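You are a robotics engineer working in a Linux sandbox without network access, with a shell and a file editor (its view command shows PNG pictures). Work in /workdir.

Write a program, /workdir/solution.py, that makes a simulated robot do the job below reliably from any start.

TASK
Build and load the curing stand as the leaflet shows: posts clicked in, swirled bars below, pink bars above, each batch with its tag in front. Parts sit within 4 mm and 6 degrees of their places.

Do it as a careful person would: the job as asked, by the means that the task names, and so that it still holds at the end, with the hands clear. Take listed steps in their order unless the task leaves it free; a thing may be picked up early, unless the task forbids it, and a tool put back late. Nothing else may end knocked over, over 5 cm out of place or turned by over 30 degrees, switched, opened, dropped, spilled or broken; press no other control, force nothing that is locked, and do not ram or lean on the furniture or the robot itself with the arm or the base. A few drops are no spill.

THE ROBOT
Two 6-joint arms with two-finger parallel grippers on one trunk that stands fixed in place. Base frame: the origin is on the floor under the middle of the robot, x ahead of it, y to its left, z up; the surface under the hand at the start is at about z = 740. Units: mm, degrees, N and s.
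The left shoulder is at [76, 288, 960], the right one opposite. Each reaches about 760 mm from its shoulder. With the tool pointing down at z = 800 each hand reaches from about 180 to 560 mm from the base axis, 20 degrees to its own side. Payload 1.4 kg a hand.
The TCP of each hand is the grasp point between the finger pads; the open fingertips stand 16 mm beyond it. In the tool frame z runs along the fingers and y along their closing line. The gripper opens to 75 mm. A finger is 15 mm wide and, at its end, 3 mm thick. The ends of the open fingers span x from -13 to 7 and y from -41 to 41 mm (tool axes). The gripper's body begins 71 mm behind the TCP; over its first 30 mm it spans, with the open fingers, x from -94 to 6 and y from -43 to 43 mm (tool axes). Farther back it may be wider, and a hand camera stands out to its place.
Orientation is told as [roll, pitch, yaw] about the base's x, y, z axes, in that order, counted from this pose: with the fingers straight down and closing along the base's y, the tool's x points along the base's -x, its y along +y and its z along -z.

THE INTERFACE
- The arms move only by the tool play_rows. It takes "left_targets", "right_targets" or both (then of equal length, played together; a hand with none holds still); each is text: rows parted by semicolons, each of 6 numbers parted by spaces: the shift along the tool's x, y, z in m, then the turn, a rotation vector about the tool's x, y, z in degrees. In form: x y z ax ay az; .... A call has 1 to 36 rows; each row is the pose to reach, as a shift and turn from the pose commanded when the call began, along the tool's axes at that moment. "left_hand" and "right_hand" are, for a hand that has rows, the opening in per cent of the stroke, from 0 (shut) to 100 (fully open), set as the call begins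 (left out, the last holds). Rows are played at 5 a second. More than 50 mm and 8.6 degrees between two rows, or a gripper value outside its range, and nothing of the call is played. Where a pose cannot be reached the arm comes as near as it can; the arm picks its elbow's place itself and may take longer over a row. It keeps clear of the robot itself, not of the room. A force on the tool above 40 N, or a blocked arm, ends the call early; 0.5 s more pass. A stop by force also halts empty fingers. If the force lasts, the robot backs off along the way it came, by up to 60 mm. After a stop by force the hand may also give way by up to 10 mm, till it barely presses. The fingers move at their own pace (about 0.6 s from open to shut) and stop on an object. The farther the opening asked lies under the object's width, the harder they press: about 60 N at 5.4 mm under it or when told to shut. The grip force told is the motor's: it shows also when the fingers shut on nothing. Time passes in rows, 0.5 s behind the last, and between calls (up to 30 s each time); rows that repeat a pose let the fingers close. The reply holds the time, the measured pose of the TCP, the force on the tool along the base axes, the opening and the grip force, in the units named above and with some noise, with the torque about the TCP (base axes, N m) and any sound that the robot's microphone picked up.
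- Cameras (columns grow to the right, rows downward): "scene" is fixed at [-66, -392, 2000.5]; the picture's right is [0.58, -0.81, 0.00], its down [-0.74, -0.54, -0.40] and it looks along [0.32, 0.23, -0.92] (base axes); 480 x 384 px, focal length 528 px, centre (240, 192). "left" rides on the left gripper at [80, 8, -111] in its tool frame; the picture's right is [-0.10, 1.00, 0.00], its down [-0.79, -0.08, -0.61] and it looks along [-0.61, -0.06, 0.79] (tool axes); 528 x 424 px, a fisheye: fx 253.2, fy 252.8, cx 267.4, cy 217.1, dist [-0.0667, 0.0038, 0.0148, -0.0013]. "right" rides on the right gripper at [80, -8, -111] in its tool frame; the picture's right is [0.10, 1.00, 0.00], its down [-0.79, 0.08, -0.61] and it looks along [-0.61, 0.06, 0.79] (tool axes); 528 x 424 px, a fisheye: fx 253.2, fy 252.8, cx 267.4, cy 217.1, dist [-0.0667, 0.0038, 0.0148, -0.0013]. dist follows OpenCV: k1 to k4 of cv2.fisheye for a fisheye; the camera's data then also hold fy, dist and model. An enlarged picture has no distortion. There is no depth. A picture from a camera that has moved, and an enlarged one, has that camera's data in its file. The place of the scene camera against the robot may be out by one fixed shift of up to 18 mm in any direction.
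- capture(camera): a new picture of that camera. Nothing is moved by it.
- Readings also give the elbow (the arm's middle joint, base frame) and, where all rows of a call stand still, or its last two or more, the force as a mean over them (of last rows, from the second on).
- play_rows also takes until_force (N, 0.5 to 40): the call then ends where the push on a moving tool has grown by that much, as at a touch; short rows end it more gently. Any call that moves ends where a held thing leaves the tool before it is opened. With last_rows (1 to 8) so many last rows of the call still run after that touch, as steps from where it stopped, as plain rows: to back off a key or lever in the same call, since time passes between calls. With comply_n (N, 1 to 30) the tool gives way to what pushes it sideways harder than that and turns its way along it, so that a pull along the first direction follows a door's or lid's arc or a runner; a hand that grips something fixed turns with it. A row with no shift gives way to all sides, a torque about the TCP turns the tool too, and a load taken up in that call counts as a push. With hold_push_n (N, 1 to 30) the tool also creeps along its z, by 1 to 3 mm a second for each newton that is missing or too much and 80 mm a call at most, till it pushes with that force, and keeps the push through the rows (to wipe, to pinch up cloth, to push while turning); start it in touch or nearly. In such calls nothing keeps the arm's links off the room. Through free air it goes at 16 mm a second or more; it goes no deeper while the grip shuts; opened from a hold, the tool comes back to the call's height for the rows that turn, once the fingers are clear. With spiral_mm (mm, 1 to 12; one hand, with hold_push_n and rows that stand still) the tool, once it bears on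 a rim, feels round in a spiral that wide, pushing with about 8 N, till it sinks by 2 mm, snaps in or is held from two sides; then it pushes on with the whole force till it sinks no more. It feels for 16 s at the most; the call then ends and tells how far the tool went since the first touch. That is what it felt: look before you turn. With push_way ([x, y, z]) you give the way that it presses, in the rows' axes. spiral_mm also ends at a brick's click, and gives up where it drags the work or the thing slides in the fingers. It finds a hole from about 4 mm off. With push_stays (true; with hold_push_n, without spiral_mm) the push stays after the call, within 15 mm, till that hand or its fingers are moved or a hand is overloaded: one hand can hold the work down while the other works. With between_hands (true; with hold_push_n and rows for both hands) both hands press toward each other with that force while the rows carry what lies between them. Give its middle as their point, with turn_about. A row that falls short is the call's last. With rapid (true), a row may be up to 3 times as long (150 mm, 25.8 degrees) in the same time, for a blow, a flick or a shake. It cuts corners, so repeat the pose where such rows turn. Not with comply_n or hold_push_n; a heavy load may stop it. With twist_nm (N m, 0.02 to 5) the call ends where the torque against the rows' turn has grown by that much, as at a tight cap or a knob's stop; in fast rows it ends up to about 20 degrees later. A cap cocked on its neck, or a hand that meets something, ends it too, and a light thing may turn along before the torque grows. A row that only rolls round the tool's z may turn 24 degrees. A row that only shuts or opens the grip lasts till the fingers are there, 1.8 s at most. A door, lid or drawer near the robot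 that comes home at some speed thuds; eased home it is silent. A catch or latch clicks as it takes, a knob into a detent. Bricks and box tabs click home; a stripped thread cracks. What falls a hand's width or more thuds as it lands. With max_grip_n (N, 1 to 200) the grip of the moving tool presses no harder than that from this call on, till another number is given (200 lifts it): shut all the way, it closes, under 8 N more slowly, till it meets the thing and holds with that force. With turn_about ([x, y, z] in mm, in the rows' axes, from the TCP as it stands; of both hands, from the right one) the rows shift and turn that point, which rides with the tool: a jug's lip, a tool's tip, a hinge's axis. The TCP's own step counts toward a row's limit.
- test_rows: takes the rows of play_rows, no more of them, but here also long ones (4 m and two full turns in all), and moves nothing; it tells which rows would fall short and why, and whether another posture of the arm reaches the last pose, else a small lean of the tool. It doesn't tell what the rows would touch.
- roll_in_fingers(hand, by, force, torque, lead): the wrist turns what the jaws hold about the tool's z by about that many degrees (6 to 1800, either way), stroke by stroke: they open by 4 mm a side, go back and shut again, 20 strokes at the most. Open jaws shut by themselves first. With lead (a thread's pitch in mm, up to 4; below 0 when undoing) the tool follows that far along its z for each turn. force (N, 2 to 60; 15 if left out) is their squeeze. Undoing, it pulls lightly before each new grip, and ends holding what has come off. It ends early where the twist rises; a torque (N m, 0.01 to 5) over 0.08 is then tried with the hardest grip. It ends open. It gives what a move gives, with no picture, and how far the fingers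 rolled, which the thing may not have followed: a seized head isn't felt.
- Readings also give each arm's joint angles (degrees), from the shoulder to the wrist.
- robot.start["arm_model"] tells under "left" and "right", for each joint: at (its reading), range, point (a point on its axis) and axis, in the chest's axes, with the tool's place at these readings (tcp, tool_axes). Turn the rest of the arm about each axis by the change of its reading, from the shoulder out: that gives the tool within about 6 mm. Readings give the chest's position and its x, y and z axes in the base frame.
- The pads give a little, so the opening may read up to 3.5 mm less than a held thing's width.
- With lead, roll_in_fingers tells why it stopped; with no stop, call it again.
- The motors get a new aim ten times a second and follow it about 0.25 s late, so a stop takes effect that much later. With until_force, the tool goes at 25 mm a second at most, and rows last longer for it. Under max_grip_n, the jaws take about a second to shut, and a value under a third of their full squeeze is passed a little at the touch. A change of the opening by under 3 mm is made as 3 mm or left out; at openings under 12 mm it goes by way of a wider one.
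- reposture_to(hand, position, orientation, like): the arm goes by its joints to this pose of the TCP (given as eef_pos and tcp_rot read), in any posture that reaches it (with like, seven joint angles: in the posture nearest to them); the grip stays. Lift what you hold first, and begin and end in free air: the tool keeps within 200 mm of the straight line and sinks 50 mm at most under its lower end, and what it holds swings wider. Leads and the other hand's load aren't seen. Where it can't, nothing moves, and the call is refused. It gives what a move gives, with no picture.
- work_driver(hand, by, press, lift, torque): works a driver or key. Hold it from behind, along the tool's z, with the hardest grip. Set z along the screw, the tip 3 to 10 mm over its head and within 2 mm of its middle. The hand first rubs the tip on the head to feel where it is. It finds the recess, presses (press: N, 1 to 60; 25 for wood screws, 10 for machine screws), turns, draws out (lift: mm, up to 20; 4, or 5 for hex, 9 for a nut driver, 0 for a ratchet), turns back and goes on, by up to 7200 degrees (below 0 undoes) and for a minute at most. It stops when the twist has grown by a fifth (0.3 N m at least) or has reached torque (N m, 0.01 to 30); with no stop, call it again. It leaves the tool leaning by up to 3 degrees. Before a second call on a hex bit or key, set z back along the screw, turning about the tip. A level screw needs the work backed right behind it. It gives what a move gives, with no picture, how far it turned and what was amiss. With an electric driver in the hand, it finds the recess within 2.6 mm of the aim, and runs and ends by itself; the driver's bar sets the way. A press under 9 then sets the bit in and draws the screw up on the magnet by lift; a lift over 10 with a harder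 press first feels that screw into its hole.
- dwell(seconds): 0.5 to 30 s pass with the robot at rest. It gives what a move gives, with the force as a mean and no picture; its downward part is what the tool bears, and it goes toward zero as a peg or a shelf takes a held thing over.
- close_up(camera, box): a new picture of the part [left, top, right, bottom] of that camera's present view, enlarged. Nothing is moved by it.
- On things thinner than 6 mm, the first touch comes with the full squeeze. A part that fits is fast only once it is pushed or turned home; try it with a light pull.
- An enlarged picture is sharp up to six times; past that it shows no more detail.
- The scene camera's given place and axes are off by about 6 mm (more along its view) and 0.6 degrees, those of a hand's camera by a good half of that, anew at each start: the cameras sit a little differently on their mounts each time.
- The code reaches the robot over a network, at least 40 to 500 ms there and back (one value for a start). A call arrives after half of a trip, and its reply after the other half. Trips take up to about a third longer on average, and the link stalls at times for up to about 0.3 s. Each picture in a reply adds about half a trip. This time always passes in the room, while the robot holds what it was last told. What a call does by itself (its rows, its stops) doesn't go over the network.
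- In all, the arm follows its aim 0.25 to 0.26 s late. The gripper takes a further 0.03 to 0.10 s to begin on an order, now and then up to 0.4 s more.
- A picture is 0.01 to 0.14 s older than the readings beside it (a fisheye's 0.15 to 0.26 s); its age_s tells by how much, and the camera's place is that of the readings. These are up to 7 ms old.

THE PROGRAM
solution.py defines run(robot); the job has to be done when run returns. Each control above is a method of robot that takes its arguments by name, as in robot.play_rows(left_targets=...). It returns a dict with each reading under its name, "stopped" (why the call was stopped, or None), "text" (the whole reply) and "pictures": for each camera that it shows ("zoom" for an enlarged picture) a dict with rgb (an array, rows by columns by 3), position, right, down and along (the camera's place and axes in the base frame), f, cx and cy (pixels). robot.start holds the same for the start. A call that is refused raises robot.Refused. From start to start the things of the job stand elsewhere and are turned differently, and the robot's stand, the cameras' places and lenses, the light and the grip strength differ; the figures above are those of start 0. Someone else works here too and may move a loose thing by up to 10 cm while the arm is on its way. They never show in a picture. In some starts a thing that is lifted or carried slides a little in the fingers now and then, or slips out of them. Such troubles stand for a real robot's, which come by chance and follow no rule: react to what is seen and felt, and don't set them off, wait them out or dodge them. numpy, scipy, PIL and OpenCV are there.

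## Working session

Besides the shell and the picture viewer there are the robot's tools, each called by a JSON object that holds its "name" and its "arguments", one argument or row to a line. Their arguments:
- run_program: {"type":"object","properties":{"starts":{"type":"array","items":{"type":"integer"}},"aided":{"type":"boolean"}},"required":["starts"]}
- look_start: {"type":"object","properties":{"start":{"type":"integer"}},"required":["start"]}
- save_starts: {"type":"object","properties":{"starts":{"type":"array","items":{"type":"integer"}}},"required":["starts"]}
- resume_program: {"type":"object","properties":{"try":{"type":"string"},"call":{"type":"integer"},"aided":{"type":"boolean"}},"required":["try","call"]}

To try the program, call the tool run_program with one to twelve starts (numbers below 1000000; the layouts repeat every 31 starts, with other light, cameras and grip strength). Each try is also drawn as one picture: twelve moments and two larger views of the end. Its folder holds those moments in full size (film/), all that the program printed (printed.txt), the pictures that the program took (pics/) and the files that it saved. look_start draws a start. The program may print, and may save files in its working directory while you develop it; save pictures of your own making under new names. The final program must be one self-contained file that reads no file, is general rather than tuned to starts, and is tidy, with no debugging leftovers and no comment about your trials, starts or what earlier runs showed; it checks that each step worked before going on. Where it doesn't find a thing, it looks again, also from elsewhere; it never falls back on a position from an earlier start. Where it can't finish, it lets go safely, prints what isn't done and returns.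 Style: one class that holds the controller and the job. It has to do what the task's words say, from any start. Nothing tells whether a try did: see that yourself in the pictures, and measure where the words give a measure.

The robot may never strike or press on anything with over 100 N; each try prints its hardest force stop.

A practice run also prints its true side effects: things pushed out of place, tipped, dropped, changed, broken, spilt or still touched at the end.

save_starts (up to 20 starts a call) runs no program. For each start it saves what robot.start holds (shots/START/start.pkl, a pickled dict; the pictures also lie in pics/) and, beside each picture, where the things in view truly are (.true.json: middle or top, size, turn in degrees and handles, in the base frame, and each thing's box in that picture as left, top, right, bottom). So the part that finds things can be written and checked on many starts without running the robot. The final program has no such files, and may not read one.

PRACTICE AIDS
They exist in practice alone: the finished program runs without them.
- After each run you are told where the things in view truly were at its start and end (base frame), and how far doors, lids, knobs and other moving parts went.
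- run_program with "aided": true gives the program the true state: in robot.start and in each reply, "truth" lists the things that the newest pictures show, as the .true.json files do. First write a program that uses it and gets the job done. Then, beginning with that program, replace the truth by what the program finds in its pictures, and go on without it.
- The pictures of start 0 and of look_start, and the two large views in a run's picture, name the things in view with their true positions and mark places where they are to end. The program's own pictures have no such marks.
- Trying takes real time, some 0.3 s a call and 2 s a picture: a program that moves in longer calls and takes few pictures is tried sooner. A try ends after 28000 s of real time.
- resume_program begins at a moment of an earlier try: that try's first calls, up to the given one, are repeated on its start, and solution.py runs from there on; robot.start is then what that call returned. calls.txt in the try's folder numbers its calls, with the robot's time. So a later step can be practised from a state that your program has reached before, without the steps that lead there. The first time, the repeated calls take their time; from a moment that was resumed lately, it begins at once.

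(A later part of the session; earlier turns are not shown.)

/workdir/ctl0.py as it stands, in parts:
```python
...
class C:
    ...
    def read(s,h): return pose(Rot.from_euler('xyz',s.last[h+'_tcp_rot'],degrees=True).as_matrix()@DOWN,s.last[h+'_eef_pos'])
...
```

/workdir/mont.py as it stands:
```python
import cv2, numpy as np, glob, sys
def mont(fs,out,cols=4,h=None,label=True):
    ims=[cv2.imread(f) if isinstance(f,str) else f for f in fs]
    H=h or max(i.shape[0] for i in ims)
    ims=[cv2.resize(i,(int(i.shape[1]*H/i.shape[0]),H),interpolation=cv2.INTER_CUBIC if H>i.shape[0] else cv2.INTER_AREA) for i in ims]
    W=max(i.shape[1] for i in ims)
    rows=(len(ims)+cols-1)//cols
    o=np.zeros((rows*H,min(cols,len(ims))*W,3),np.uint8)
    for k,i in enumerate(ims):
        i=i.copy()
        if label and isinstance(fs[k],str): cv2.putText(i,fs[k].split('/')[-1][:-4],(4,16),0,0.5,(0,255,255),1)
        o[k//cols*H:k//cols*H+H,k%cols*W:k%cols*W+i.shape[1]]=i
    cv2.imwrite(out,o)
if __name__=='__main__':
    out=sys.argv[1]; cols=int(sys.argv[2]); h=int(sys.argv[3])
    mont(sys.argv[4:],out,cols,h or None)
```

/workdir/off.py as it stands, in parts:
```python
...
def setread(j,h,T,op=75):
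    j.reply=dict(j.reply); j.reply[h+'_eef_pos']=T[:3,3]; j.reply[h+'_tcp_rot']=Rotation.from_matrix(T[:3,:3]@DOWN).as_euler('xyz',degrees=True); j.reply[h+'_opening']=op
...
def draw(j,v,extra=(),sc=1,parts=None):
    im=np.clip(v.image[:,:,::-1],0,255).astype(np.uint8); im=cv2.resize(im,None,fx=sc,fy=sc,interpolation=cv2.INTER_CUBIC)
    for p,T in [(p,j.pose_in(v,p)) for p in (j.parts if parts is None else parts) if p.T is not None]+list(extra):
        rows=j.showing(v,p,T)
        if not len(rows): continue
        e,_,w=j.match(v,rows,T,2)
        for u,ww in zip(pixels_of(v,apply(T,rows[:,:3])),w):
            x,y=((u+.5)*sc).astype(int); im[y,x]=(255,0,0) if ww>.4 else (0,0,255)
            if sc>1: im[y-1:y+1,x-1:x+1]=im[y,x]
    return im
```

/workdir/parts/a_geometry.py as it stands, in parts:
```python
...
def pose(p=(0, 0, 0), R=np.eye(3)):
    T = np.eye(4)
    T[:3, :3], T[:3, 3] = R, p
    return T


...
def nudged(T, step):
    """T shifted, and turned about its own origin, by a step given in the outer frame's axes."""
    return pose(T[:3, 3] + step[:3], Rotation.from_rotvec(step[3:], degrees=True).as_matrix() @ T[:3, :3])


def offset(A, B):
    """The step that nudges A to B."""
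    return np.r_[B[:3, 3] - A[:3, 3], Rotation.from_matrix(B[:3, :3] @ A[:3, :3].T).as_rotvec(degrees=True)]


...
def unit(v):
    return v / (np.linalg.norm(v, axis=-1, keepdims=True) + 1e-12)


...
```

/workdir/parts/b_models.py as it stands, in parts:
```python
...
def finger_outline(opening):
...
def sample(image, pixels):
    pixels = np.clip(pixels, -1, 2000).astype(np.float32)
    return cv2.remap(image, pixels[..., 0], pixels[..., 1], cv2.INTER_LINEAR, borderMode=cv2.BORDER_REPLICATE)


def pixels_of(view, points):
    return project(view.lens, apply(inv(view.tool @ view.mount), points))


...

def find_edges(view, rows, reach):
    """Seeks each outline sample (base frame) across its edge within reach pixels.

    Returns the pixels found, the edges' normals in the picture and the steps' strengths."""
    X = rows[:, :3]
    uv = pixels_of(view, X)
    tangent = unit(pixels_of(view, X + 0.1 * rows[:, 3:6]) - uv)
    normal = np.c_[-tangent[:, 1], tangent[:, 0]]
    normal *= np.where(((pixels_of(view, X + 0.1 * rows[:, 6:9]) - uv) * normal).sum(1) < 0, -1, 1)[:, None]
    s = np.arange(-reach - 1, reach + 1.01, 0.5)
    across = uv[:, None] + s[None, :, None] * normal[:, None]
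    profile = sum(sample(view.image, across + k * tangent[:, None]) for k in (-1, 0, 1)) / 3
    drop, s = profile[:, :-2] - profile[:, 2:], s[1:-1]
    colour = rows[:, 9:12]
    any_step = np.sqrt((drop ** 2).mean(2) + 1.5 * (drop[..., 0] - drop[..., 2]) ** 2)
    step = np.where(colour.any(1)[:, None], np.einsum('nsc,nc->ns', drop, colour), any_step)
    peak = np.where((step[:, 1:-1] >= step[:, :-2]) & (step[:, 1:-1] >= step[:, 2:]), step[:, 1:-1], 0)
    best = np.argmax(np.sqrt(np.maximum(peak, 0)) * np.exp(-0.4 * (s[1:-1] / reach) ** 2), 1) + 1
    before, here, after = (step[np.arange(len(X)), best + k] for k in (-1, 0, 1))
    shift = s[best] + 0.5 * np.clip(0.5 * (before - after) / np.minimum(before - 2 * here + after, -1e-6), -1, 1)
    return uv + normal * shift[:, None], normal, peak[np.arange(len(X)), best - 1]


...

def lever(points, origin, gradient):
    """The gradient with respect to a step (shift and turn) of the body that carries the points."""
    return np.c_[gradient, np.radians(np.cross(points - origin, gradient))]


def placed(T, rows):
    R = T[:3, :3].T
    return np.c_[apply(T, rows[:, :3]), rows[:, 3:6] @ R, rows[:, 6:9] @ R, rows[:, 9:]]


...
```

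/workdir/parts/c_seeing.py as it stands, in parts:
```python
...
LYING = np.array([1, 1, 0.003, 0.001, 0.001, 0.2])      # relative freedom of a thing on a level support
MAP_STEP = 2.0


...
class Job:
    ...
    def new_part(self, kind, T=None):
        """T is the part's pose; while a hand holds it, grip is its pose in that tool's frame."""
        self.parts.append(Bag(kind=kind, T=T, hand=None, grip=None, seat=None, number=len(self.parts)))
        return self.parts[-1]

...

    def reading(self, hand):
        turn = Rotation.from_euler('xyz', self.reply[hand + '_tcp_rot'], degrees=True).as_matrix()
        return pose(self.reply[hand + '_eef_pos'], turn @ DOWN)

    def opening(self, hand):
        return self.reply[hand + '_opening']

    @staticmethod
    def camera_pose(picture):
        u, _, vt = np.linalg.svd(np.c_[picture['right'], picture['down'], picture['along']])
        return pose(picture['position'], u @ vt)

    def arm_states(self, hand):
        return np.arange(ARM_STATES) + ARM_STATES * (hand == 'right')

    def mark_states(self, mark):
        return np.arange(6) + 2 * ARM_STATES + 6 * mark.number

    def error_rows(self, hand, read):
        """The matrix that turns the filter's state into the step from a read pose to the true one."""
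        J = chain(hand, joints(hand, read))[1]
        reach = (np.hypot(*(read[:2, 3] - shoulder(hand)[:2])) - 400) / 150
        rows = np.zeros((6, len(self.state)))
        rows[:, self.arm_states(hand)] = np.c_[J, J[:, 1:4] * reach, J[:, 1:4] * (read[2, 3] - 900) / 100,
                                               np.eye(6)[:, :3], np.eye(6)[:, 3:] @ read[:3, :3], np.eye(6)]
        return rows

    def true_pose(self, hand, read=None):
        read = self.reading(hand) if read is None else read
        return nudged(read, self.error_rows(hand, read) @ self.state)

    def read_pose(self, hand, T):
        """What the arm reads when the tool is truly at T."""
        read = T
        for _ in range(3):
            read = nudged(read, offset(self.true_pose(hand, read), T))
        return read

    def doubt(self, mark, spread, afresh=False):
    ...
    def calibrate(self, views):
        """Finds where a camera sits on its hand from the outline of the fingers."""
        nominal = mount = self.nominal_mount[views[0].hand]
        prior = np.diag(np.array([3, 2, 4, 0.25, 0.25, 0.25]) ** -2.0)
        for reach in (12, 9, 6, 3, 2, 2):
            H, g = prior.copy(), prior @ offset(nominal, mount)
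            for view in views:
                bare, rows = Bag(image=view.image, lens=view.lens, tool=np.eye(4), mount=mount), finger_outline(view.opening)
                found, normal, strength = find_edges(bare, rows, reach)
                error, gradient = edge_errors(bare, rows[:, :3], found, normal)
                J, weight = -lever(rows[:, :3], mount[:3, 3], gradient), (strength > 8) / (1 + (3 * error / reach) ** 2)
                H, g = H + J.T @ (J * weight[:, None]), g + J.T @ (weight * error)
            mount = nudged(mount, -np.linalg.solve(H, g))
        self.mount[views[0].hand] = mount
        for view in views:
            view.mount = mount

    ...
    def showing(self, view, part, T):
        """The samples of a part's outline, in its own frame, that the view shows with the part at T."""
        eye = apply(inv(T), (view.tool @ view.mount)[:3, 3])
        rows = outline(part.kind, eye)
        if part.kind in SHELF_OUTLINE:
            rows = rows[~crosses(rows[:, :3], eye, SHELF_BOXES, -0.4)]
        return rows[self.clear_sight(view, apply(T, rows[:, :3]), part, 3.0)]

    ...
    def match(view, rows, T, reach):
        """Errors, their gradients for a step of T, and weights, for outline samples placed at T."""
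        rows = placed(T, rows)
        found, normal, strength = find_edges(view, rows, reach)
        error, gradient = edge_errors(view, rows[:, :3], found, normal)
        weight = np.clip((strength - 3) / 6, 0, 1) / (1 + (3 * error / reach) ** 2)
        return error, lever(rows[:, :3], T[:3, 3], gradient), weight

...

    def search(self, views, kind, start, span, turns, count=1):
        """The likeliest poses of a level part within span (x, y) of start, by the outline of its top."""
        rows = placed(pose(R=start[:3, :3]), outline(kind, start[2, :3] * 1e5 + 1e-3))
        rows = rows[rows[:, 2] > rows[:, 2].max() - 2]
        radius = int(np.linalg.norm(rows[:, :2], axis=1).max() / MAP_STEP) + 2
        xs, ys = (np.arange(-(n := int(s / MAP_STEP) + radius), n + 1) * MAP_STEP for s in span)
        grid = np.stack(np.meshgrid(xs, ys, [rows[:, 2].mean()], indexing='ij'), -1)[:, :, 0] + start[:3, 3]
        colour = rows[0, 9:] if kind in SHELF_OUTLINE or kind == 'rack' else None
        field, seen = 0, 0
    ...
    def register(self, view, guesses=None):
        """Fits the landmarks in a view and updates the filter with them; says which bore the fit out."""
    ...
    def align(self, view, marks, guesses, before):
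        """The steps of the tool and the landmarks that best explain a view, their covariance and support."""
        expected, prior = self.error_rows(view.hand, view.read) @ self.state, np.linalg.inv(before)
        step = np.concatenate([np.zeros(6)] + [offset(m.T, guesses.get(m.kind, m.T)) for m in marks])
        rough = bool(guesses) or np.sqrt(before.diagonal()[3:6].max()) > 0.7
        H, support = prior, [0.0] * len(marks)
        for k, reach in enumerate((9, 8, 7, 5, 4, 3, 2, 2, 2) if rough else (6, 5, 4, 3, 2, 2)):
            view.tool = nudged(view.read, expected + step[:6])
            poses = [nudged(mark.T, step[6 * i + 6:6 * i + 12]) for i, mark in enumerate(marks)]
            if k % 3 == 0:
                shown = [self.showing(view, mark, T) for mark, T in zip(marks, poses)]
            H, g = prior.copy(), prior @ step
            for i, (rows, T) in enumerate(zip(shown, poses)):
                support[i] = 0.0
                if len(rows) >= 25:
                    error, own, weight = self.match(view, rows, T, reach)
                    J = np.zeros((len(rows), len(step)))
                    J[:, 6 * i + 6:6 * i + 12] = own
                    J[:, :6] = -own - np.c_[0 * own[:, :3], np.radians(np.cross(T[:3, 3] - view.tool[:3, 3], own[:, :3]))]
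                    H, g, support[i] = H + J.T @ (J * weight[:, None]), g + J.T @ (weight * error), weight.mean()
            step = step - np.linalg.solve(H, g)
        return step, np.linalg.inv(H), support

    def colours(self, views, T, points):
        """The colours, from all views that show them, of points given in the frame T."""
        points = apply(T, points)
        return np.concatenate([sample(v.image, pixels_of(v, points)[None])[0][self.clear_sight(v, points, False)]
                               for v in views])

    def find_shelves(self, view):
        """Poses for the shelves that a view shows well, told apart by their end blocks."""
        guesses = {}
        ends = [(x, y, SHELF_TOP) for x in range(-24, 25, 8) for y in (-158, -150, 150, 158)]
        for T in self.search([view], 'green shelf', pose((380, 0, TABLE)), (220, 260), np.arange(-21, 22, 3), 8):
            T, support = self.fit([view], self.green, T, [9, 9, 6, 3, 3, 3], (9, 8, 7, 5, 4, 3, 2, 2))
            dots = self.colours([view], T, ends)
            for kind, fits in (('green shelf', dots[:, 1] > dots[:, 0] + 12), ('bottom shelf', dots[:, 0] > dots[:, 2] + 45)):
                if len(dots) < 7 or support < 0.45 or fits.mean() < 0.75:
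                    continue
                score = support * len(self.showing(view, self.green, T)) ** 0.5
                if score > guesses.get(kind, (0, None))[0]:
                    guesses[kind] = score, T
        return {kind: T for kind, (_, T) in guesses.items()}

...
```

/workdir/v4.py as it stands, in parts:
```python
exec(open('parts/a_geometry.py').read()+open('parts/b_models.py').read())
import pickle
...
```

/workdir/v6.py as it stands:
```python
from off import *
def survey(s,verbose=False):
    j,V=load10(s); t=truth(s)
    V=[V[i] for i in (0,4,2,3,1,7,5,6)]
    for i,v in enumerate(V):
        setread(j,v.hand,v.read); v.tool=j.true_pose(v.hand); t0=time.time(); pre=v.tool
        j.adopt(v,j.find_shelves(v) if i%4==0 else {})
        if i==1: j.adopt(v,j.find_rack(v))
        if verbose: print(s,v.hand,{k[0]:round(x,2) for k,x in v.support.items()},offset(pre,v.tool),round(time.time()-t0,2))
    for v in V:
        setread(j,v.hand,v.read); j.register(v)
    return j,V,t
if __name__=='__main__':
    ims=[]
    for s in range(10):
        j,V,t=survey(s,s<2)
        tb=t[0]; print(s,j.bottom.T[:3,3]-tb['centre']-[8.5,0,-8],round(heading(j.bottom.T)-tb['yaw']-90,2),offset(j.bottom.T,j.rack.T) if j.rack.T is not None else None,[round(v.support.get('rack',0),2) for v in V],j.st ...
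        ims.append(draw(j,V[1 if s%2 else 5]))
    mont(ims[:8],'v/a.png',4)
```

View /workdir/v/a.png

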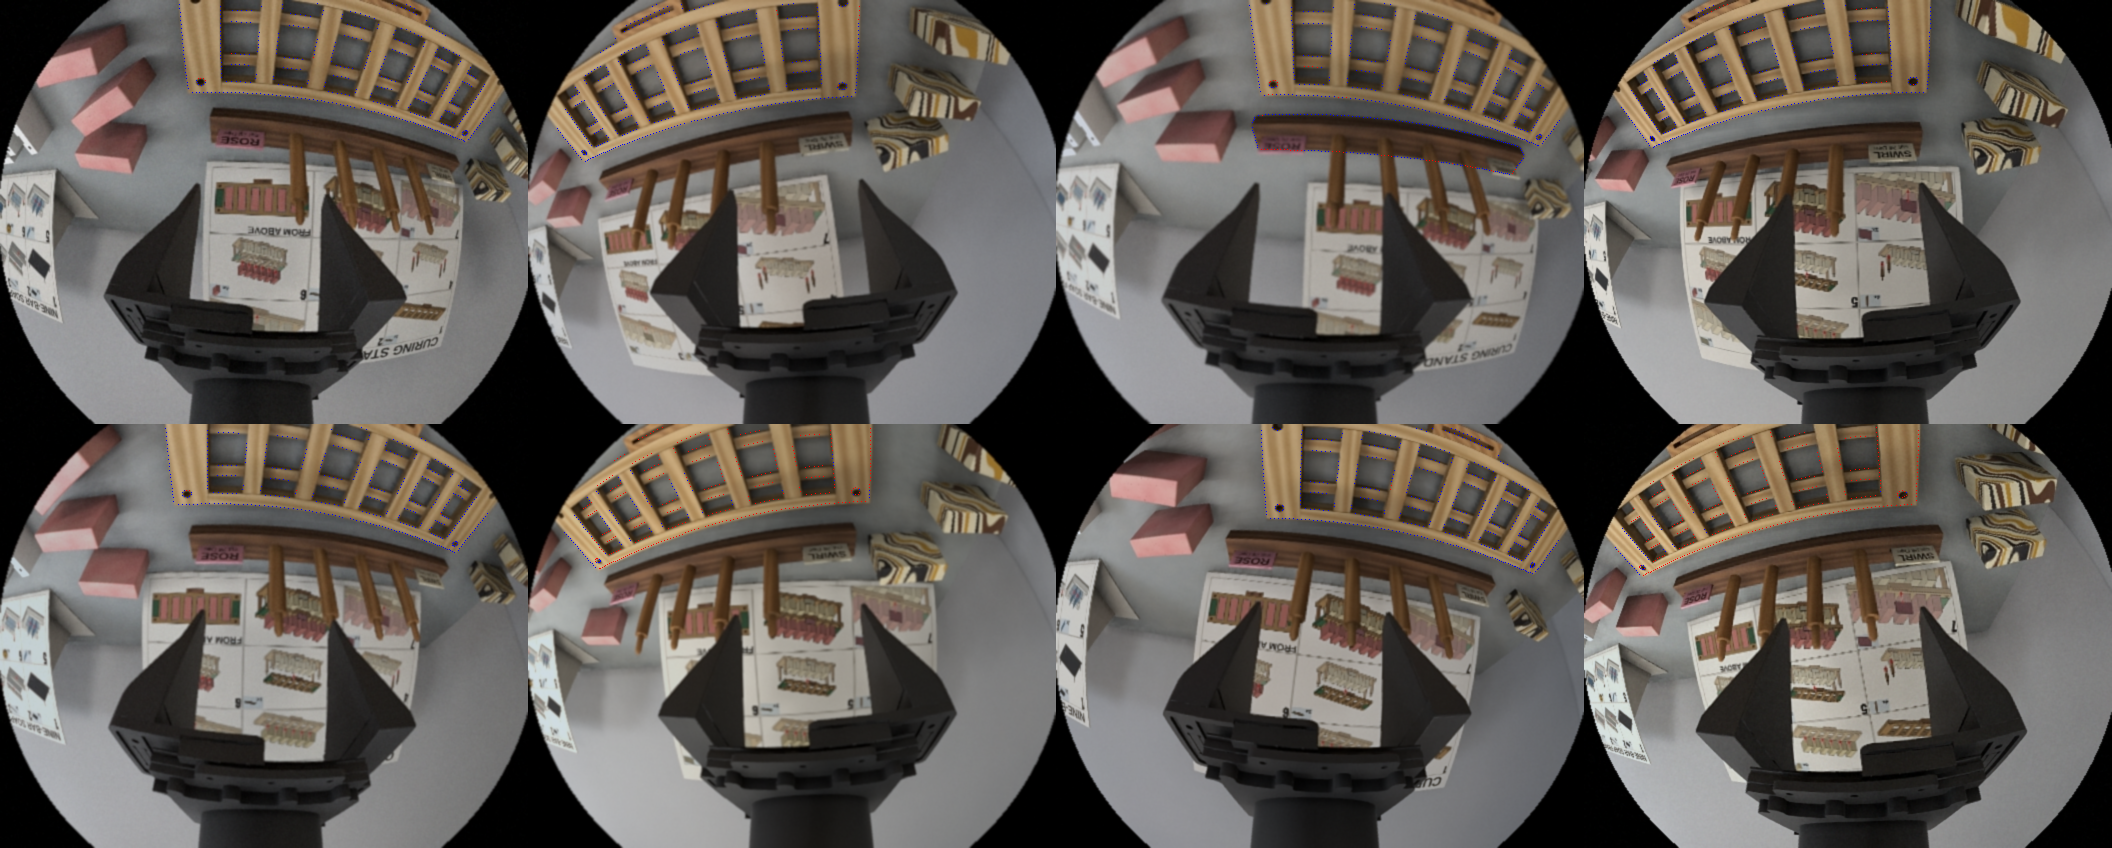

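```bash
cd /workdir && python3 - <<'E'
s=open('parts/b_models.py').read()
a=s.index('def find_edges'); b=s.index('def lever')
s=s[:a]+'''def edge_steps(view, rows, reach):
    """Scans across each outline sample (base frame), reach pixels either way at every half pixel.

    Returns the colour steps met, and how each sample's place on its scan changes with its place in space."""
    X = rows[:, :3]
    uv = pixels_of(view, X)
    slope = np.stack([pixels_of(view, X + d) - uv for d in 0.01 * np.eye(3)], 1) / 0.01
    tangent = unit(np.einsum('nk,nkp->np', rows[:, 3:6], slope))
    normal = np.c_[-tangent[:, 1], tangent[:, 0]]
    normal *= np.where(np.einsum('nk,nkp,np->n', rows[:, 6:9], slope, normal) < 0, -1, 1)[:, None]
    across = uv[:, None] + np.arange(-reach - 1, reach + 1.01, 0.5)[None, :, None] * normal[:, None]
    profile = sum(sample(view.image, across + k * tangent[:, None]) for k in (-1, 0, 1)) / 3
    drop, colour = profile[:, :-2] - profile[:, 2:], rows[:, 9:12]
    any_step = np.sqrt((drop ** 2).mean(2) + 1.5 * (drop[..., 0] - drop[..., 2]) ** 2)
    steps = np.where(colour.any(1)[:, None], np.einsum('nsc,nc->ns', drop, colour), any_step)
    return steps, np.einsum('nkp,np->nk', slope, normal)


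def peaks(steps):
    inner = steps[:, 1:-1]
    return np.where((inner >= steps[:, :-2]) & (inner >= steps[:, 2:]), np.maximum(inner, 0), 0)


def nearest_edges(steps):
    """How many pixels each sample lies outside its edge, and a weight for that finding."""
    peak, n = peaks(steps), np.arange(len(steps))
    reach = (peak.shape[1] - 1) / 4
    s = np.linspace(-reach, reach, peak.shape[1])
    best = np.argmax(np.sqrt(peak) * np.exp(-0.4 * (s / reach) ** 2), 1)
    before, here, after = (steps[n, best + k] for k in range(3))
    error = -s[best] - 0.5 * np.clip(0.5 * (before - after) / np.minimum(before - 2 * here + after, -1e-6), -1, 1)
    return error, np.clip((peak[n, best] - 3) / 6, 0, 1) / (1 + (3 * error / reach) ** 2)


def consensus(steps, J, cov):
    """The change, of those that cov allows, which lays most samples on edges; J gives pixels per change."""
    steps, J = steps[::len(J) // 300 + 1], J[::len(J) // 300 + 1]
    peak = peaks(steps)
    peak = np.pad(peak / (peak + 10), ((0, 0), (8, 8))).astype(np.float32)
    chance, root, n = np.random.default_rng(0), np.linalg.cholesky(cov), np.arange(len(J))
    best = np.zeros((1, len(cov)))
    for scale, blur, count in ((1.5, 5, 1500), (0.5, 4, 60), (0.25, 3, 40), (0.1, 2, 30), (0.04, 1.5, 20)):
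        s = np.arange(-12, 13)
        merit = np.max([np.roll(peak, k, 1) * w for k, w in zip(s, np.exp(-0.5 * (s / blur) ** 2))], 0)
        trials = np.r_[best, best.repeat(count, 0) + scale * chance.standard_normal((count * len(best), len(cov)))]
        place = np.clip(np.round(2 * trials @ (J @ root).T).astype(int) + peak.shape[1] // 2, 0, peak.shape[1] - 1)
        score = merit[n, place].mean(1) - 0.002 * (trials ** 2).sum(1)
        best = trials[np.argsort(-score)[:16]]
    return root @ best[0]


'''+s[b:]
open('parts/b_models.py','w').write(s)
s=open('parts/c_seeing.py').read()
a=s.index("        for reach in (12, 9, 6, 3, 2, 2):"); b=s.index("        self.mount[views[0].hand] = mount")
s=s[:a]+'''        for reach in (12, 9, 6, 3, 2, 2):
            bare = [Bag(image=view.image, lens=view.lens, tool=np.eye(4), mount=mount) for view in views]
            steps, J = map(np.concatenate, zip(*(self.scan(b, placed(inv(mount), finger_outline(view.opening)), mount, reach)
                                                 for b, view in zip(bare, views))))
            mount = nudged(mount, improvement(steps, -J, prior, offset(nominal, mount))[0])
'''+s[b:]
a=s.index("    @staticmethod\n    def match"); b=s.index("    def search")
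s=s[:a]+'''    @staticmethod
    def scan(view, rows, T, reach):
        """The colour steps across outline samples placed at T, and their pixels' gradients for a step of T."""
        rows = placed(T, rows)
        steps, gradient = edge_steps(view, rows, reach)
        return steps, lever(rows[:, :3], T[:3, 3], gradient)

    def fit(self, views, part, start, spread):
        """The part's pose by its outline, and the share of that outline which the pictures bear out."""
        T, support, cov = start, 0.0, np.diag(np.asarray(spread, float) ** 2)
        for k, reach in enumerate(REACHES):
            if k in (0, 1, 3):
                shown = [(view, rows) for view in views for rows in [self.showing(view, part, T)] if len(rows)]
            if sum(len(rows) for _, rows in shown) < 12:
                return start, 0.0
            steps, J = map(np.concatenate, zip(*(self.scan(view, rows, T, reach) for view, rows in shown)))
            if k == 0:
                T = nudged(T, consensus(steps, J, cov))
            else:
                step, _, weight = improvement(steps, J, np.linalg.inv(cov), offset(start, T))
                T, support = nudged(T, step), weight.mean()
        return T, support

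'''+s[b:]
a=s.index("        rough = bool(guesses)"); b=s.index("    def colours")
s=s[:a]+'''        for k, reach in enumerate((9, 7, 5) + REACHES[1:] if guesses else REACHES):
            view.tool = nudged(view.read, expected + step[:6])
            poses = [nudged(mark.T, step[6 * i + 6:6 * i + 12]) for i, mark in enumerate(marks)]
            if k in (0, 1, 3):
                shown = [self.showing(view, mark, T) for mark, T in zip(marks, poses)]
            used = [i for i, rows in enumerate(shown) if len(rows) >= 25]
            if not used:
                return 0 * step, before, [0.0] * len(marks)
            scans = [self.scan(view, shown[i], poses[i], reach) for i in used]
            steps, own = map(np.concatenate, zip(*scans))
            owner = np.repeat(used, [len(shown[i]) for i in used])
            arms = np.array([T[:3, 3] - view.tool[:3, 3] for T in poses])[owner]
            J = np.hstack([-own - np.c_[0 * arms, np.radians(np.cross(arms, own[:, :3]))]]
                          + [own * (owner == i)[:, None] for i in range(len(marks))])
            if reach == REACHES[0]:
                step = step + consensus(steps, J, before)
            else:
                change, after, weight = improvement(steps, J, prior, step)
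                step = step + change
        return step, after, [weight[owner == i].mean() if i in used else 0.0 for i in range(len(marks))]

'''+s[b:]
s=s.replace("MAP_STEP = 2.0","MAP_STEP = 2.0\nREACHES = (22, 5, 4, 3, 2, 2, 2)        # pixels scanned in the rounds of a fit; the first is a rough search")
s=s.replace("[9, 9, 6, 3, 3, 3], (9, 8, 7, 5, 4, 3, 2, 2))","[4, 4, 5, 2, 2, 1.5])")
s=s.replace("self.scan(b, placed(inv(mount), finger_outline(view.opening)), mount, reach)","self.scan(b, placed(inv(mount), finger_outline(view.opening)), mount, reach)")
open('parts/c_seeing.py','w').write(s)
s=open('parts/b_models.py').read()
s=s.replace("def lever(",'''def improvement(steps, J, prior, so_far):
    """One robust Gauss-Newton step, the covariance that it leaves, and the samples' weights."""
    error, weight = nearest_edges(steps)
    cov = np.linalg.inv(prior + J.T @ (J * weight[:, None]))
    return -cov @ (prior @ so_far + J.T @ (weight * error)), cov, weight


def lever(''')
open('parts/b_models.py','w').write(s)
s=open('off.py').read()
s=s.replace("e,_,w=j.match(v,rows,T,2)","e,w=nearest_edges(j.scan(v,rows,T,2)[0])")
open('off.py','w').write(s)
E
sed -i 's/round(x,2) for k,x/round(float(x),2) for k,x/; s/\[round(v.support.get(.rack.,0),2) for v in V\]/np.array([v.support.get("rack",0) for v in V]),min(v.support["bottom shelf"] for v in V).round(2)/; s/,j.state\[:6\],j.state\[24:30\]//' v6.py; python3 v6.py
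```

```text
0 left {'b': 0.88, 'g': 0.9} [ 9.3  -4.99  1.26 -1.38 -2.47 -0.27] 0.41
0 left {'b': 0.91, 'r': 0.69} [ 1.62 -3.45 -3.41 -1.03  0.06  1.81] 0.27
0 left {'b': 0.92, 'r': 0.67} [-3.46 -0.42  1.9   0.09  0.01  0.32] 0.08
0 left {'b': 0.88, 'g': 0.83, 'r': 0.73} [ 2.29  3.51 -0.49  0.67  0.04  0.45] 0.05
0 right {'b': 0.94, 'g': 0.95, 'r': 0.71} [ 1.86 -0.33  2.42  0.26  1.44 -3.2 ] 0.41
0 right {'b': 0.95, 'r': 0.75} [-5.79 -9.79 -2.2  -0.56  0.23 -0.71] 0.08
0 right {'b': 0.97, 'r': 0.69} [ 0.09 -0.2   1.99  0.01 -0.23 -0.16] 0.08
0 right {'b': 0.91, 'g': 0.88, 'r': 0.85} [-0.05 -1.13 -1.77  0.01  0.35 -0.07] 0.05
0 [-0.96 -8.37 -0.02] -1.32 [113.74  12.74   9.05   0.01   0.02  -1.69] [0.69 0.69 0.67 0.73 0.71 0.75 0.7  0.85] 0.88
1 left {'b': 0.91, 'g': 0.92} [-14.81   6.35   2.8    2.37   3.45   0.37] 0.39
1 left {'b': 0.94, 'r': 0.75} [-3.34  2.53 -3.74  0.67  0.31 -0.98] 0.27
1 left {'b': 0.93, 'r': 0.69} [-1.45 -1.64  1.14 -0.18  0.03  0.01] 0.08
1 left {'b': 0.89, 'g': 0.84, 'r': 0.87} [ 1.98  3.5  -0.92  0.73 -0.17  0.22] 0.04
1 right {'b': 0.9, 'g': 0.92, 'r': 0.72} [-13.55   3.69   2.58   0.7    2.54   2.52] 0.42
1 right {'b': 0.94, 'r': 0.7} [-0.22 -4.42 -3.12 -0.42  0.34  0.11] 0.09
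1 right {'b': 0.93, 'g': 0.92, 'r': 0.65} [-1.11  1.72  0.5   0.26 -0.03 -0.03] 0.05
1 right {'b': 0.88, 'g': 0.83, 'r': 0.79} [ 2.48 -3.19 -2.07 -0.36 -0.24 -0.25] 0.05
1 [-13.54   4.84  -0.08] 0.8 [112.01  -1.1    9.16  -0.01   0.01   1.67] [0.79 0.75 0.69 0.87 0.72 0.69 0.65 0.79] 0.88
2 [-14.98  -5.49  -0.03] -0.46 [108.11 -16.22   9.08   0.01   0.02   2.49] [0.79 0.74 0.68 0.8  0.74 0.69 0.68 0.67] 0.84
3 [-7.56 -0.78 -0.06] 0.38 [121.63   3.97   9.11  -0.03  -0.01  -1.68] [0.69 0.73 0.67 0.78 0.76 0.7  0.68 0.77] 0.92
4 [ 1.63  5.5  -0.03] 0.92 [112.7    4.99   9.05   0.     0.02   1.65] [0.75 0.7  0.62 0.76 0.75 0.71 0.7  0.73] 0.86
5 [-10.25  -2.18  -0.08] 0.18 [109.36  -9.5    9.14  -0.01   0.02  -1.79] [0.74 0.72 0.71 0.87 0.72 0.68 0.68 0.75] 0.86
6 [-10.35  -0.59  -0.1 ] -0.33 [112.91 -45.07   9.18  -0.01   0.    -2.29] [0.76 0.74 0.69 0.89 0.82 0.78 0.73 0.75] 0.76
7 [-3.97 -0.82 -0.04] 0.26 [117.55  25.73   9.1   -0.04  -0.01  -0.36] [0.75 0.77 0.75 0.7  0.74 0.74 0.7  0.92] 0.9
8 [-5.82 -1.86 -0.05] -0.38 [113.9  -11.31   9.1   -0.02   0.01  -4.84] [0.76 0.75 0.66 0.8  0.74 0.75 0.69 0.8 ] 0.89
9 [-5.64  2.22 -0.05] 0.56 [114.45  19.19   9.13  -0.03   0.02  -7.61] [0.77 0.71 0.76 0.91 0.76 0.75 0.72 0.88] 0.88
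```

```bash
cd /workdir && cat > v7.py <<'E'
from v6 import *
TOP=[(x,y,30) for x in range(-35,36,5) for y in (-9,-3,3,9)]
ims=[]; out={}
for s in range(10):
    j,V,t=survey(s)
    tb=[x for x in t if 'soap' in x['name']]
    for side,W in ((1,V[:4]),(-1,V[4:])):
        t0=time.time()
        start=pose((410,j.bottom.T[1,3]+side*260,770))
        C=j.search(W,'swirled bar',start,(260,130),np.arange(-90,90,6),20); t1=time.time()
        res=[]
        for T in C:
            d=j.colours(W,T,TOP)
            if not len(d): continue
            pink=(d@PINK>30).mean(); kind='pink bar' if pink>.5 else 'swirled bar'
            p=Bag(kind=kind); T2,sup=j.fit(W,p,T,2.5*LYING*[1,1,1,1,1,5])
            dd=[np.linalg.norm(T2[:2,3]-j.bottom.T[:2,3]+t[0]['centre'][:2]+[8.5,0]-x['centre'][:2]) for x in tb]
            d=j.colours(W,T2,TOP)
            grey=((np.ptp(d,axis=1)<14)&(d.mean(1)>85)).mean()
            res.append(f"{'*' if min(dd)<8 else ''}{kind[0]}{sup:.2f}/{grey:.2f}")
        print(s,side,' '.join(res),round(t1-t0,1),round(time.time()-t1,1))
E
python3 v7.py
```

```text
0 1 *s0.63/0.00 *s0.62/0.00 s0.44/0.03 s0.55/0.08 *s0.63/0.00 s0.30/0.11 s0.28/0.08 *s0.61/0.03 s0.37/0.12 s0.28/0.43 s0.39/0.16 *s0.62/0.00 s0.35/0.20 s0.17/0.52 s0.56/0.08 s0.30/0.12 s0.26/0.17 s0.35/0.10 s0.25/0.36 s0.30/0.41 0.2 0.9
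0 -1 *p0.63/0.00 *p0.58/0.00 *p0.59/0.00 *p0.59/0.00 *p0.47/0.00 s0.23/0.29 *p0.62/0.00 *p0.63/0.00 *p0.58/0.00 *p0.58/0.00 *p0.61/0.00 s0.20/0.30 *p0.59/0.00 *p0.58/0.00 p0.30/0.14 *p0.59/0.00 s0.21/0.29 *p0.59/0.00 s0.32/0.14 p0.35/0.06 0.2 0.9
1 1 *s0.64/0.00 s0.34/0.12 *s0.62/0.00 s0.27/0.11 *s0.68/0.01 *s0.64/0.00 *s0.64/0.00 s0.35/0.12 *s0.64/0.00 s0.38/0.20 s0.36/0.24 *s0.64/0.00 s0.40/0.03 *s0.62/0.00 s0.22/0.29 *s0.64/0.00 s0.23/0.21 s0.22/0.24 s0.22/0.53 s0.15/0.54 0.2 0.9
1 -1 *p0.59/0.00 *p0.54/0.00 *p0.54/0.00 *p0.50/0.00 *p0.55/0.00 *p0.63/0.00 *p0.59/0.00 *p0.59/0.00 s0.28/0.11 *p0.55/0.00 *p0.55/0.00 *p0.54/0.00 *p0.54/0.00 *p0.50/0.00 *p0.50/0.00 s0.27/0.33 *p0.54/0.00 *p0.54/0.00 p0.27/0.16 p0.24/0.17 0.2 0.9
2 1 *s0.60/0.02 s0.37/0.11 *s0.60/0.05 *s0.62/0.19 s0.33/0.09 *s0.60/0.01 *s0.59/0.02 *s0.52/0.07 s0.34/0.17 s0.23/0.33 s0.36/0.16 s0.43/0.08 s0.29/0.19 s0.39/0.38 s0.23/0.28 s0.33/0.30 s0.45/0.16 s0.30/0.07 s0.40/0.28 s0.23/0.38 0.2 0.9
2 -1 *p0.47/0.00 *p0.42/0.00 *p0.51/0.00 *p0.37/0.00 *p0.51/0.00 s0.26/0.36 s0.20/0.29 *p0.47/0.00 *p0.47/0.00 *p0.42/0.00 s0.33/0.12 s0.20/0.36 *p0.51/0.00 s0.19/0.49 *p0.51/0.00 *p0.42/0.00 s0.32/0.14 p0.29/0.05 s0.18/0.27 s0.21/0.29 0.2 0.8
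3 1 *s0.62/0.00 *s0.62/0.00 s0.35/0.09 s0.33/0.28 *s0.62/0.00 *s0.61/0.00 *s0.70/0.01 *s0.58/0.09 *s0.66/0.07 s0.28/0.34 s0.28/0.07 s0.35/0.09 s0.43/0.04 s0.31/0.28 *s0.53/0.01 s0.42/0.06 *s0.61/0.00 s0.45/0.47 s0.31/0.28 s0.21/0.16 0.2 0.9
3 -1 *p0.64/0.00 *p0.63/0.00 *p0.67/0.00 *p0.57/0.00 *p0.67/0.00 *p0.64/0.00 *p0.63/0.00 *p0.64/0.00 *p0.63/0.00 s0.33/0.29 *p0.67/0.00 *p0.67/0.00 s0.34/0.35 p0.32/0.10 s0.28/0.28 *p0.58/0.00 s0.35/0.11 *p0.58/0.00 s0.31/0.24 *p0.67/0.00 0.2 0.8
4 1 *s0.63/0.00 *s0.60/0.02 s0.34/0.10 *s0.63/0.00 s0.27/0.10 s0.36/0.19 *s0.60/0.02 *s0.59/0.00 s0.33/0.07 s0.33/0.29 s0.28/0.17 *s0.70/0.04 *s0.59/0.02 s0.37/0.08 s0.31/0.34 s0.23/0.32 s0.40/0.12 s0.19/0.50 s0.29/0.19 s0.35/0.13 0.2 0.9
4 -1 *p0.58/0.00 *p0.56/0.00 *p0.58/0.00 *p0.53/0.00 *p0.51/0.00 *p0.56/0.00 *p0.56/0.00 *p0.58/0.00 *p0.57/0.00 *p0.58/0.00 s0.23/0.23 *p0.61/0.00 *p0.53/0.00 *p0.58/0.00 *p0.53/0.00 p0.31/0.15 s0.24/0.64 p0.28/0.11 p0.25/0.17 p0.28/0.17 0.2 0.8
5 1 *s0.62/0.00 s0.35/0.11 *s0.59/0.00 *s0.64/0.06 *s0.62/0.00 s0.36/0.09 s0.29/0.12 *s0.56/0.03 *s0.62/0.00 s0.27/0.35 s0.34/0.12 s0.45/0.05 s0.30/0.35 s0.34/0.31 *s0.64/0.05 s0.33/0.36 s0.35/0.07 s0.31/0.39 s0.25/0.29 s0.13/0.34 0.2 0.8
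5 -1 *p0.59/0.00 *p0.61/0.00 *p0.57/0.00 *p0.62/0.00 *p0.58/0.00 *p0.55/0.00 *p0.59/0.00 *p0.61/0.00 *p0.59/0.00 *p0.61/0.00 s0.16/0.36 s0.22/0.38 s0.21/0.40 s0.32/0.12 *p0.57/0.00 p0.32/0.10 *p0.57/0.00 s0.21/0.38 *p0.62/0.00 *p0.58/0.00 0.2 0.9
6 1 *s0.69/0.03 *s0.69/0.03 s0.34/0.19 *s0.58/0.00 *s0.58/0.03 s0.31/0.27 s0.32/0.16 s0.29/0.46 *s0.69/0.03 s0.43/0.18 s0.29/0.24 s0.27/0.21 *s0.53/0.12 s0.33/0.29 s0.39/0.07 s0.24/0.42 s0.33/0.22 s0.23/0.28 s0.36/0.50 s0.25/0.43 0.2 0.7
6 -1 *p0.61/0.00 *p0.61/0.00 *p0.46/0.00 *p0.60/0.00 *p0.66/0.00 *p0.61/0.00 *p0.62/0.00 *p0.61/0.00 *p0.61/0.00 s0.29/0.10 *p0.46/0.00 *p0.46/0.00 *p0.66/0.00 *p0.60/0.00 *p0.60/0.00 s0.24/0.33 p0.35/0.09 s0.25/0.28 *p0.66/0.00 s0.25/0.19 0.2 0.8
7 1 *s0.67/0.00 *s0.68/0.00 *s0.76/0.09 s0.36/0.07 *s0.58/0.05 *s0.60/0.00 *s0.75/0.00 s0.29/0.06 *s0.67/0.00 s0.49/0.04 *s0.75/0.00 s0.55/0.10 s0.38/0.33 s0.44/0.02 s0.26/0.30 s0.36/0.08 s0.43/0.07 s0.35/0.13 s0.38/0.16 s0.25/0.45 0.2 0.8
7 -1 *p0.63/0.00 *p0.63/0.00 *p0.63/0.00 *p0.56/0.00 *p0.64/0.00 s0.33/0.18 *p0.63/0.00 *p0.63/0.00 *p0.63/0.00 *p0.63/0.00 *p0.63/0.00 s0.23/0.15 s0.34/0.14 s0.33/0.19 *p0.63/0.00 p0.29/0.13 p0.32/0.17 *p0.64/0.00 *p0.64/0.00 s0.35/0.16 0.2 0.9
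8 1 *s0.70/0.01 s0.37/0.16 *s0.69/0.01 s0.31/0.13 *s0.62/0.00 *s0.67/0.01 s0.39/0.15 s0.36/0.16 s0.36/0.24 *s0.74/0.00 *s0.66/0.00 *s0.65/0.03 *s0.74/0.00 s0.35/0.28 s0.31/0.17 s0.35/0.31 s0.27/0.19 s0.22/0.18 s0.32/0.98 s0.43/0.05 0.2 0.8
8 -1 *p0.58/0.00 *p0.53/0.00 *p0.61/0.00 *p0.54/0.00 *p0.50/0.00 *p0.59/0.00 s0.25/0.48 *p0.53/0.00 *p0.58/0.00 *p0.53/0.00 *p0.58/0.00 s0.31/0.15 s0.22/0.45 p0.26/0.10 *p0.54/0.00 s0.18/0.50 *p0.53/0.00 *p0.60/0.00 *p0.61/0.00 s0.29/0.12 0.2 0.9
9 1 *s0.63/0.00 *s0.61/0.01 *s0.63/0.00 s0.34/0.10 *s0.57/0.01 *s0.60/0.01 s0.35/0.14 *s0.63/0.02 *s0.58/0.02 s0.34/0.19 s0.30/0.09 s0.24/0.11 s0.22/0.00 s0.25/0.45 s0.44/0.14 s0.32/0.25 *s0.57/0.01 s0.30/0.29 s0.22/0.31 s0.28/0.12 0.2 0.9
9 -1 *p0.59/0.00 *p0.58/0.00 *p0.62/0.00 *p0.64/0.00 *p0.71/0.00 *p0.58/0.00 s0.26/0.37 *p0.58/0.00 *p0.59/0.00 *p0.59/0.00 s0.21/0.42 s0.31/0.15 *p0.61/0.00 s0.26/0.39 *p0.62/0.00 p0.31/0.11 *p0.64/0.00 p0.34/0.04 *p0.71/0.00 *p0.64/0.00 0.2 0.9
```

```bash
cd /workdir && cat > v8.py <<'E'
from v6 import *
from scipy.optimize import least_squares
def with_truth(s):
    j,V,t=survey(s)
    tb=[x for x in t if 'soap' in x['name']]
    B=pose((*np.add(t[0]['centre'][:2],[8.5,0]),740),rz(t[0]['yaw']+90)); G=j.bottom.T@inv(B)
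    bars=[j.new_part('pink bar' if 'rose' in x['name'] else 'swirled bar',G@pose(x['centre'],rz(x['yaw']))) for x in tb]
    for it in range(2):
        for p in bars:
            p.T,p.sup=j.fit(V[:4] if p.kind[0]=='s' else V[4:],p,p.T,2*LYING*[1,1,1,1,1,3])
    A=np.array([p.T[:2,3] for p in bars]); Tr=np.array([x['centre'][:2] for x in tb])
    r=least_squares(lambda v:((Tr-[400,0])@rz(v[2])[:2,:2].T+[400,0]+v[:2]-A).ravel(),np.zeros(3),loss='soft_l1',f_scale=.5)
    Gauge=pose((400+r.x[0],r.x[1],0),rz(r.x[2]))@pose((-400,0,0))
    return j,V,t,bars,Gauge,r.fun
if __name__=='__main__':
    ims=[]
    for s in (0,6,9,2):
        j,V,t,bars,G,res=with_truth(s)
        print(s,np.array([p.sup for p in bars]),'\n',res.reshape(-1,2).T)
        for v in V: setread(j,v.hand,v.read); j.register(v)
        ims+=[draw(j,V[2],sc=3,parts=bars)[:700,450:1150],draw(j,V[3],sc=3,parts=bars)[:700,100:1200]] if s in(0,) else []
        if s==0: ims+=[draw(j,V[6],sc=3,parts=bars)[:700,450:1150],draw(j,V[7],sc=3,parts=bars)[:700,400:1500]]
    cv2.imwrite('v/a.png',np.vstack([np.hstack(ims[:2]),np.hstack(ims[2:])]))
E
python3 v8.py
```

```text
0 [0.69 0.57 0.61 0.63 0.68 0.61 0.74 0.71 0.47 0.58 0.65 0.64] 
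 [[ 0.75 -0.73 -0.08 -0.13 -0.05  0.02  0.4  -0.04 -0.43 -0.12  0.11  0.38]
 [ 0.57 -0.12 -1.   -1.01 -0.97 -1.23  0.07  0.    0.65  0.44  0.46  0.67]]
6 [0.75 0.59 0.64 0.7  0.58 0.64 0.41 0.74 0.67 0.47 0.62 0.64] 
 [[ 0.51  0.34 -0.11  0.22 -0.77  0.04  2.72 -0.17 -0.5  -0.42 -0.41  0.39]
 [-1.07 -0.3   0.12 -0.46 -0.46  0.08  0.32 -0.26  0.05  0.29  0.74  0.98]]
9 [0.68 0.7  0.59 0.62 0.57 0.58 0.83 0.77 0.65 0.58 0.63 0.61] 
 [[ 0.1  -0.25 -0.32 -0.09  0.06  0.28  0.71  0.8   0.3  -0.17 -0.5  -0.62]
 [ 0.15 -0.18 -0.74 -0.34 -0.63 -0.68  0.47  0.07  0.83  0.22  0.19  0.36]]
2 [0.75 0.71 0.55 0.59 0.62 0.56 0.64 0.59 0.38 0.42 0.5  0.54] 
 [[ 0.15 -0.39  0.05  0.29  0.01 -0.24  0.18 -0.41 -0.68  0.5   0.15  0.12]
 [-0.15  0.18 -0.1  -0.32 -0.25 -0.48  0.37 -0.33  0.04  0.47  0.29  0.29]]
```

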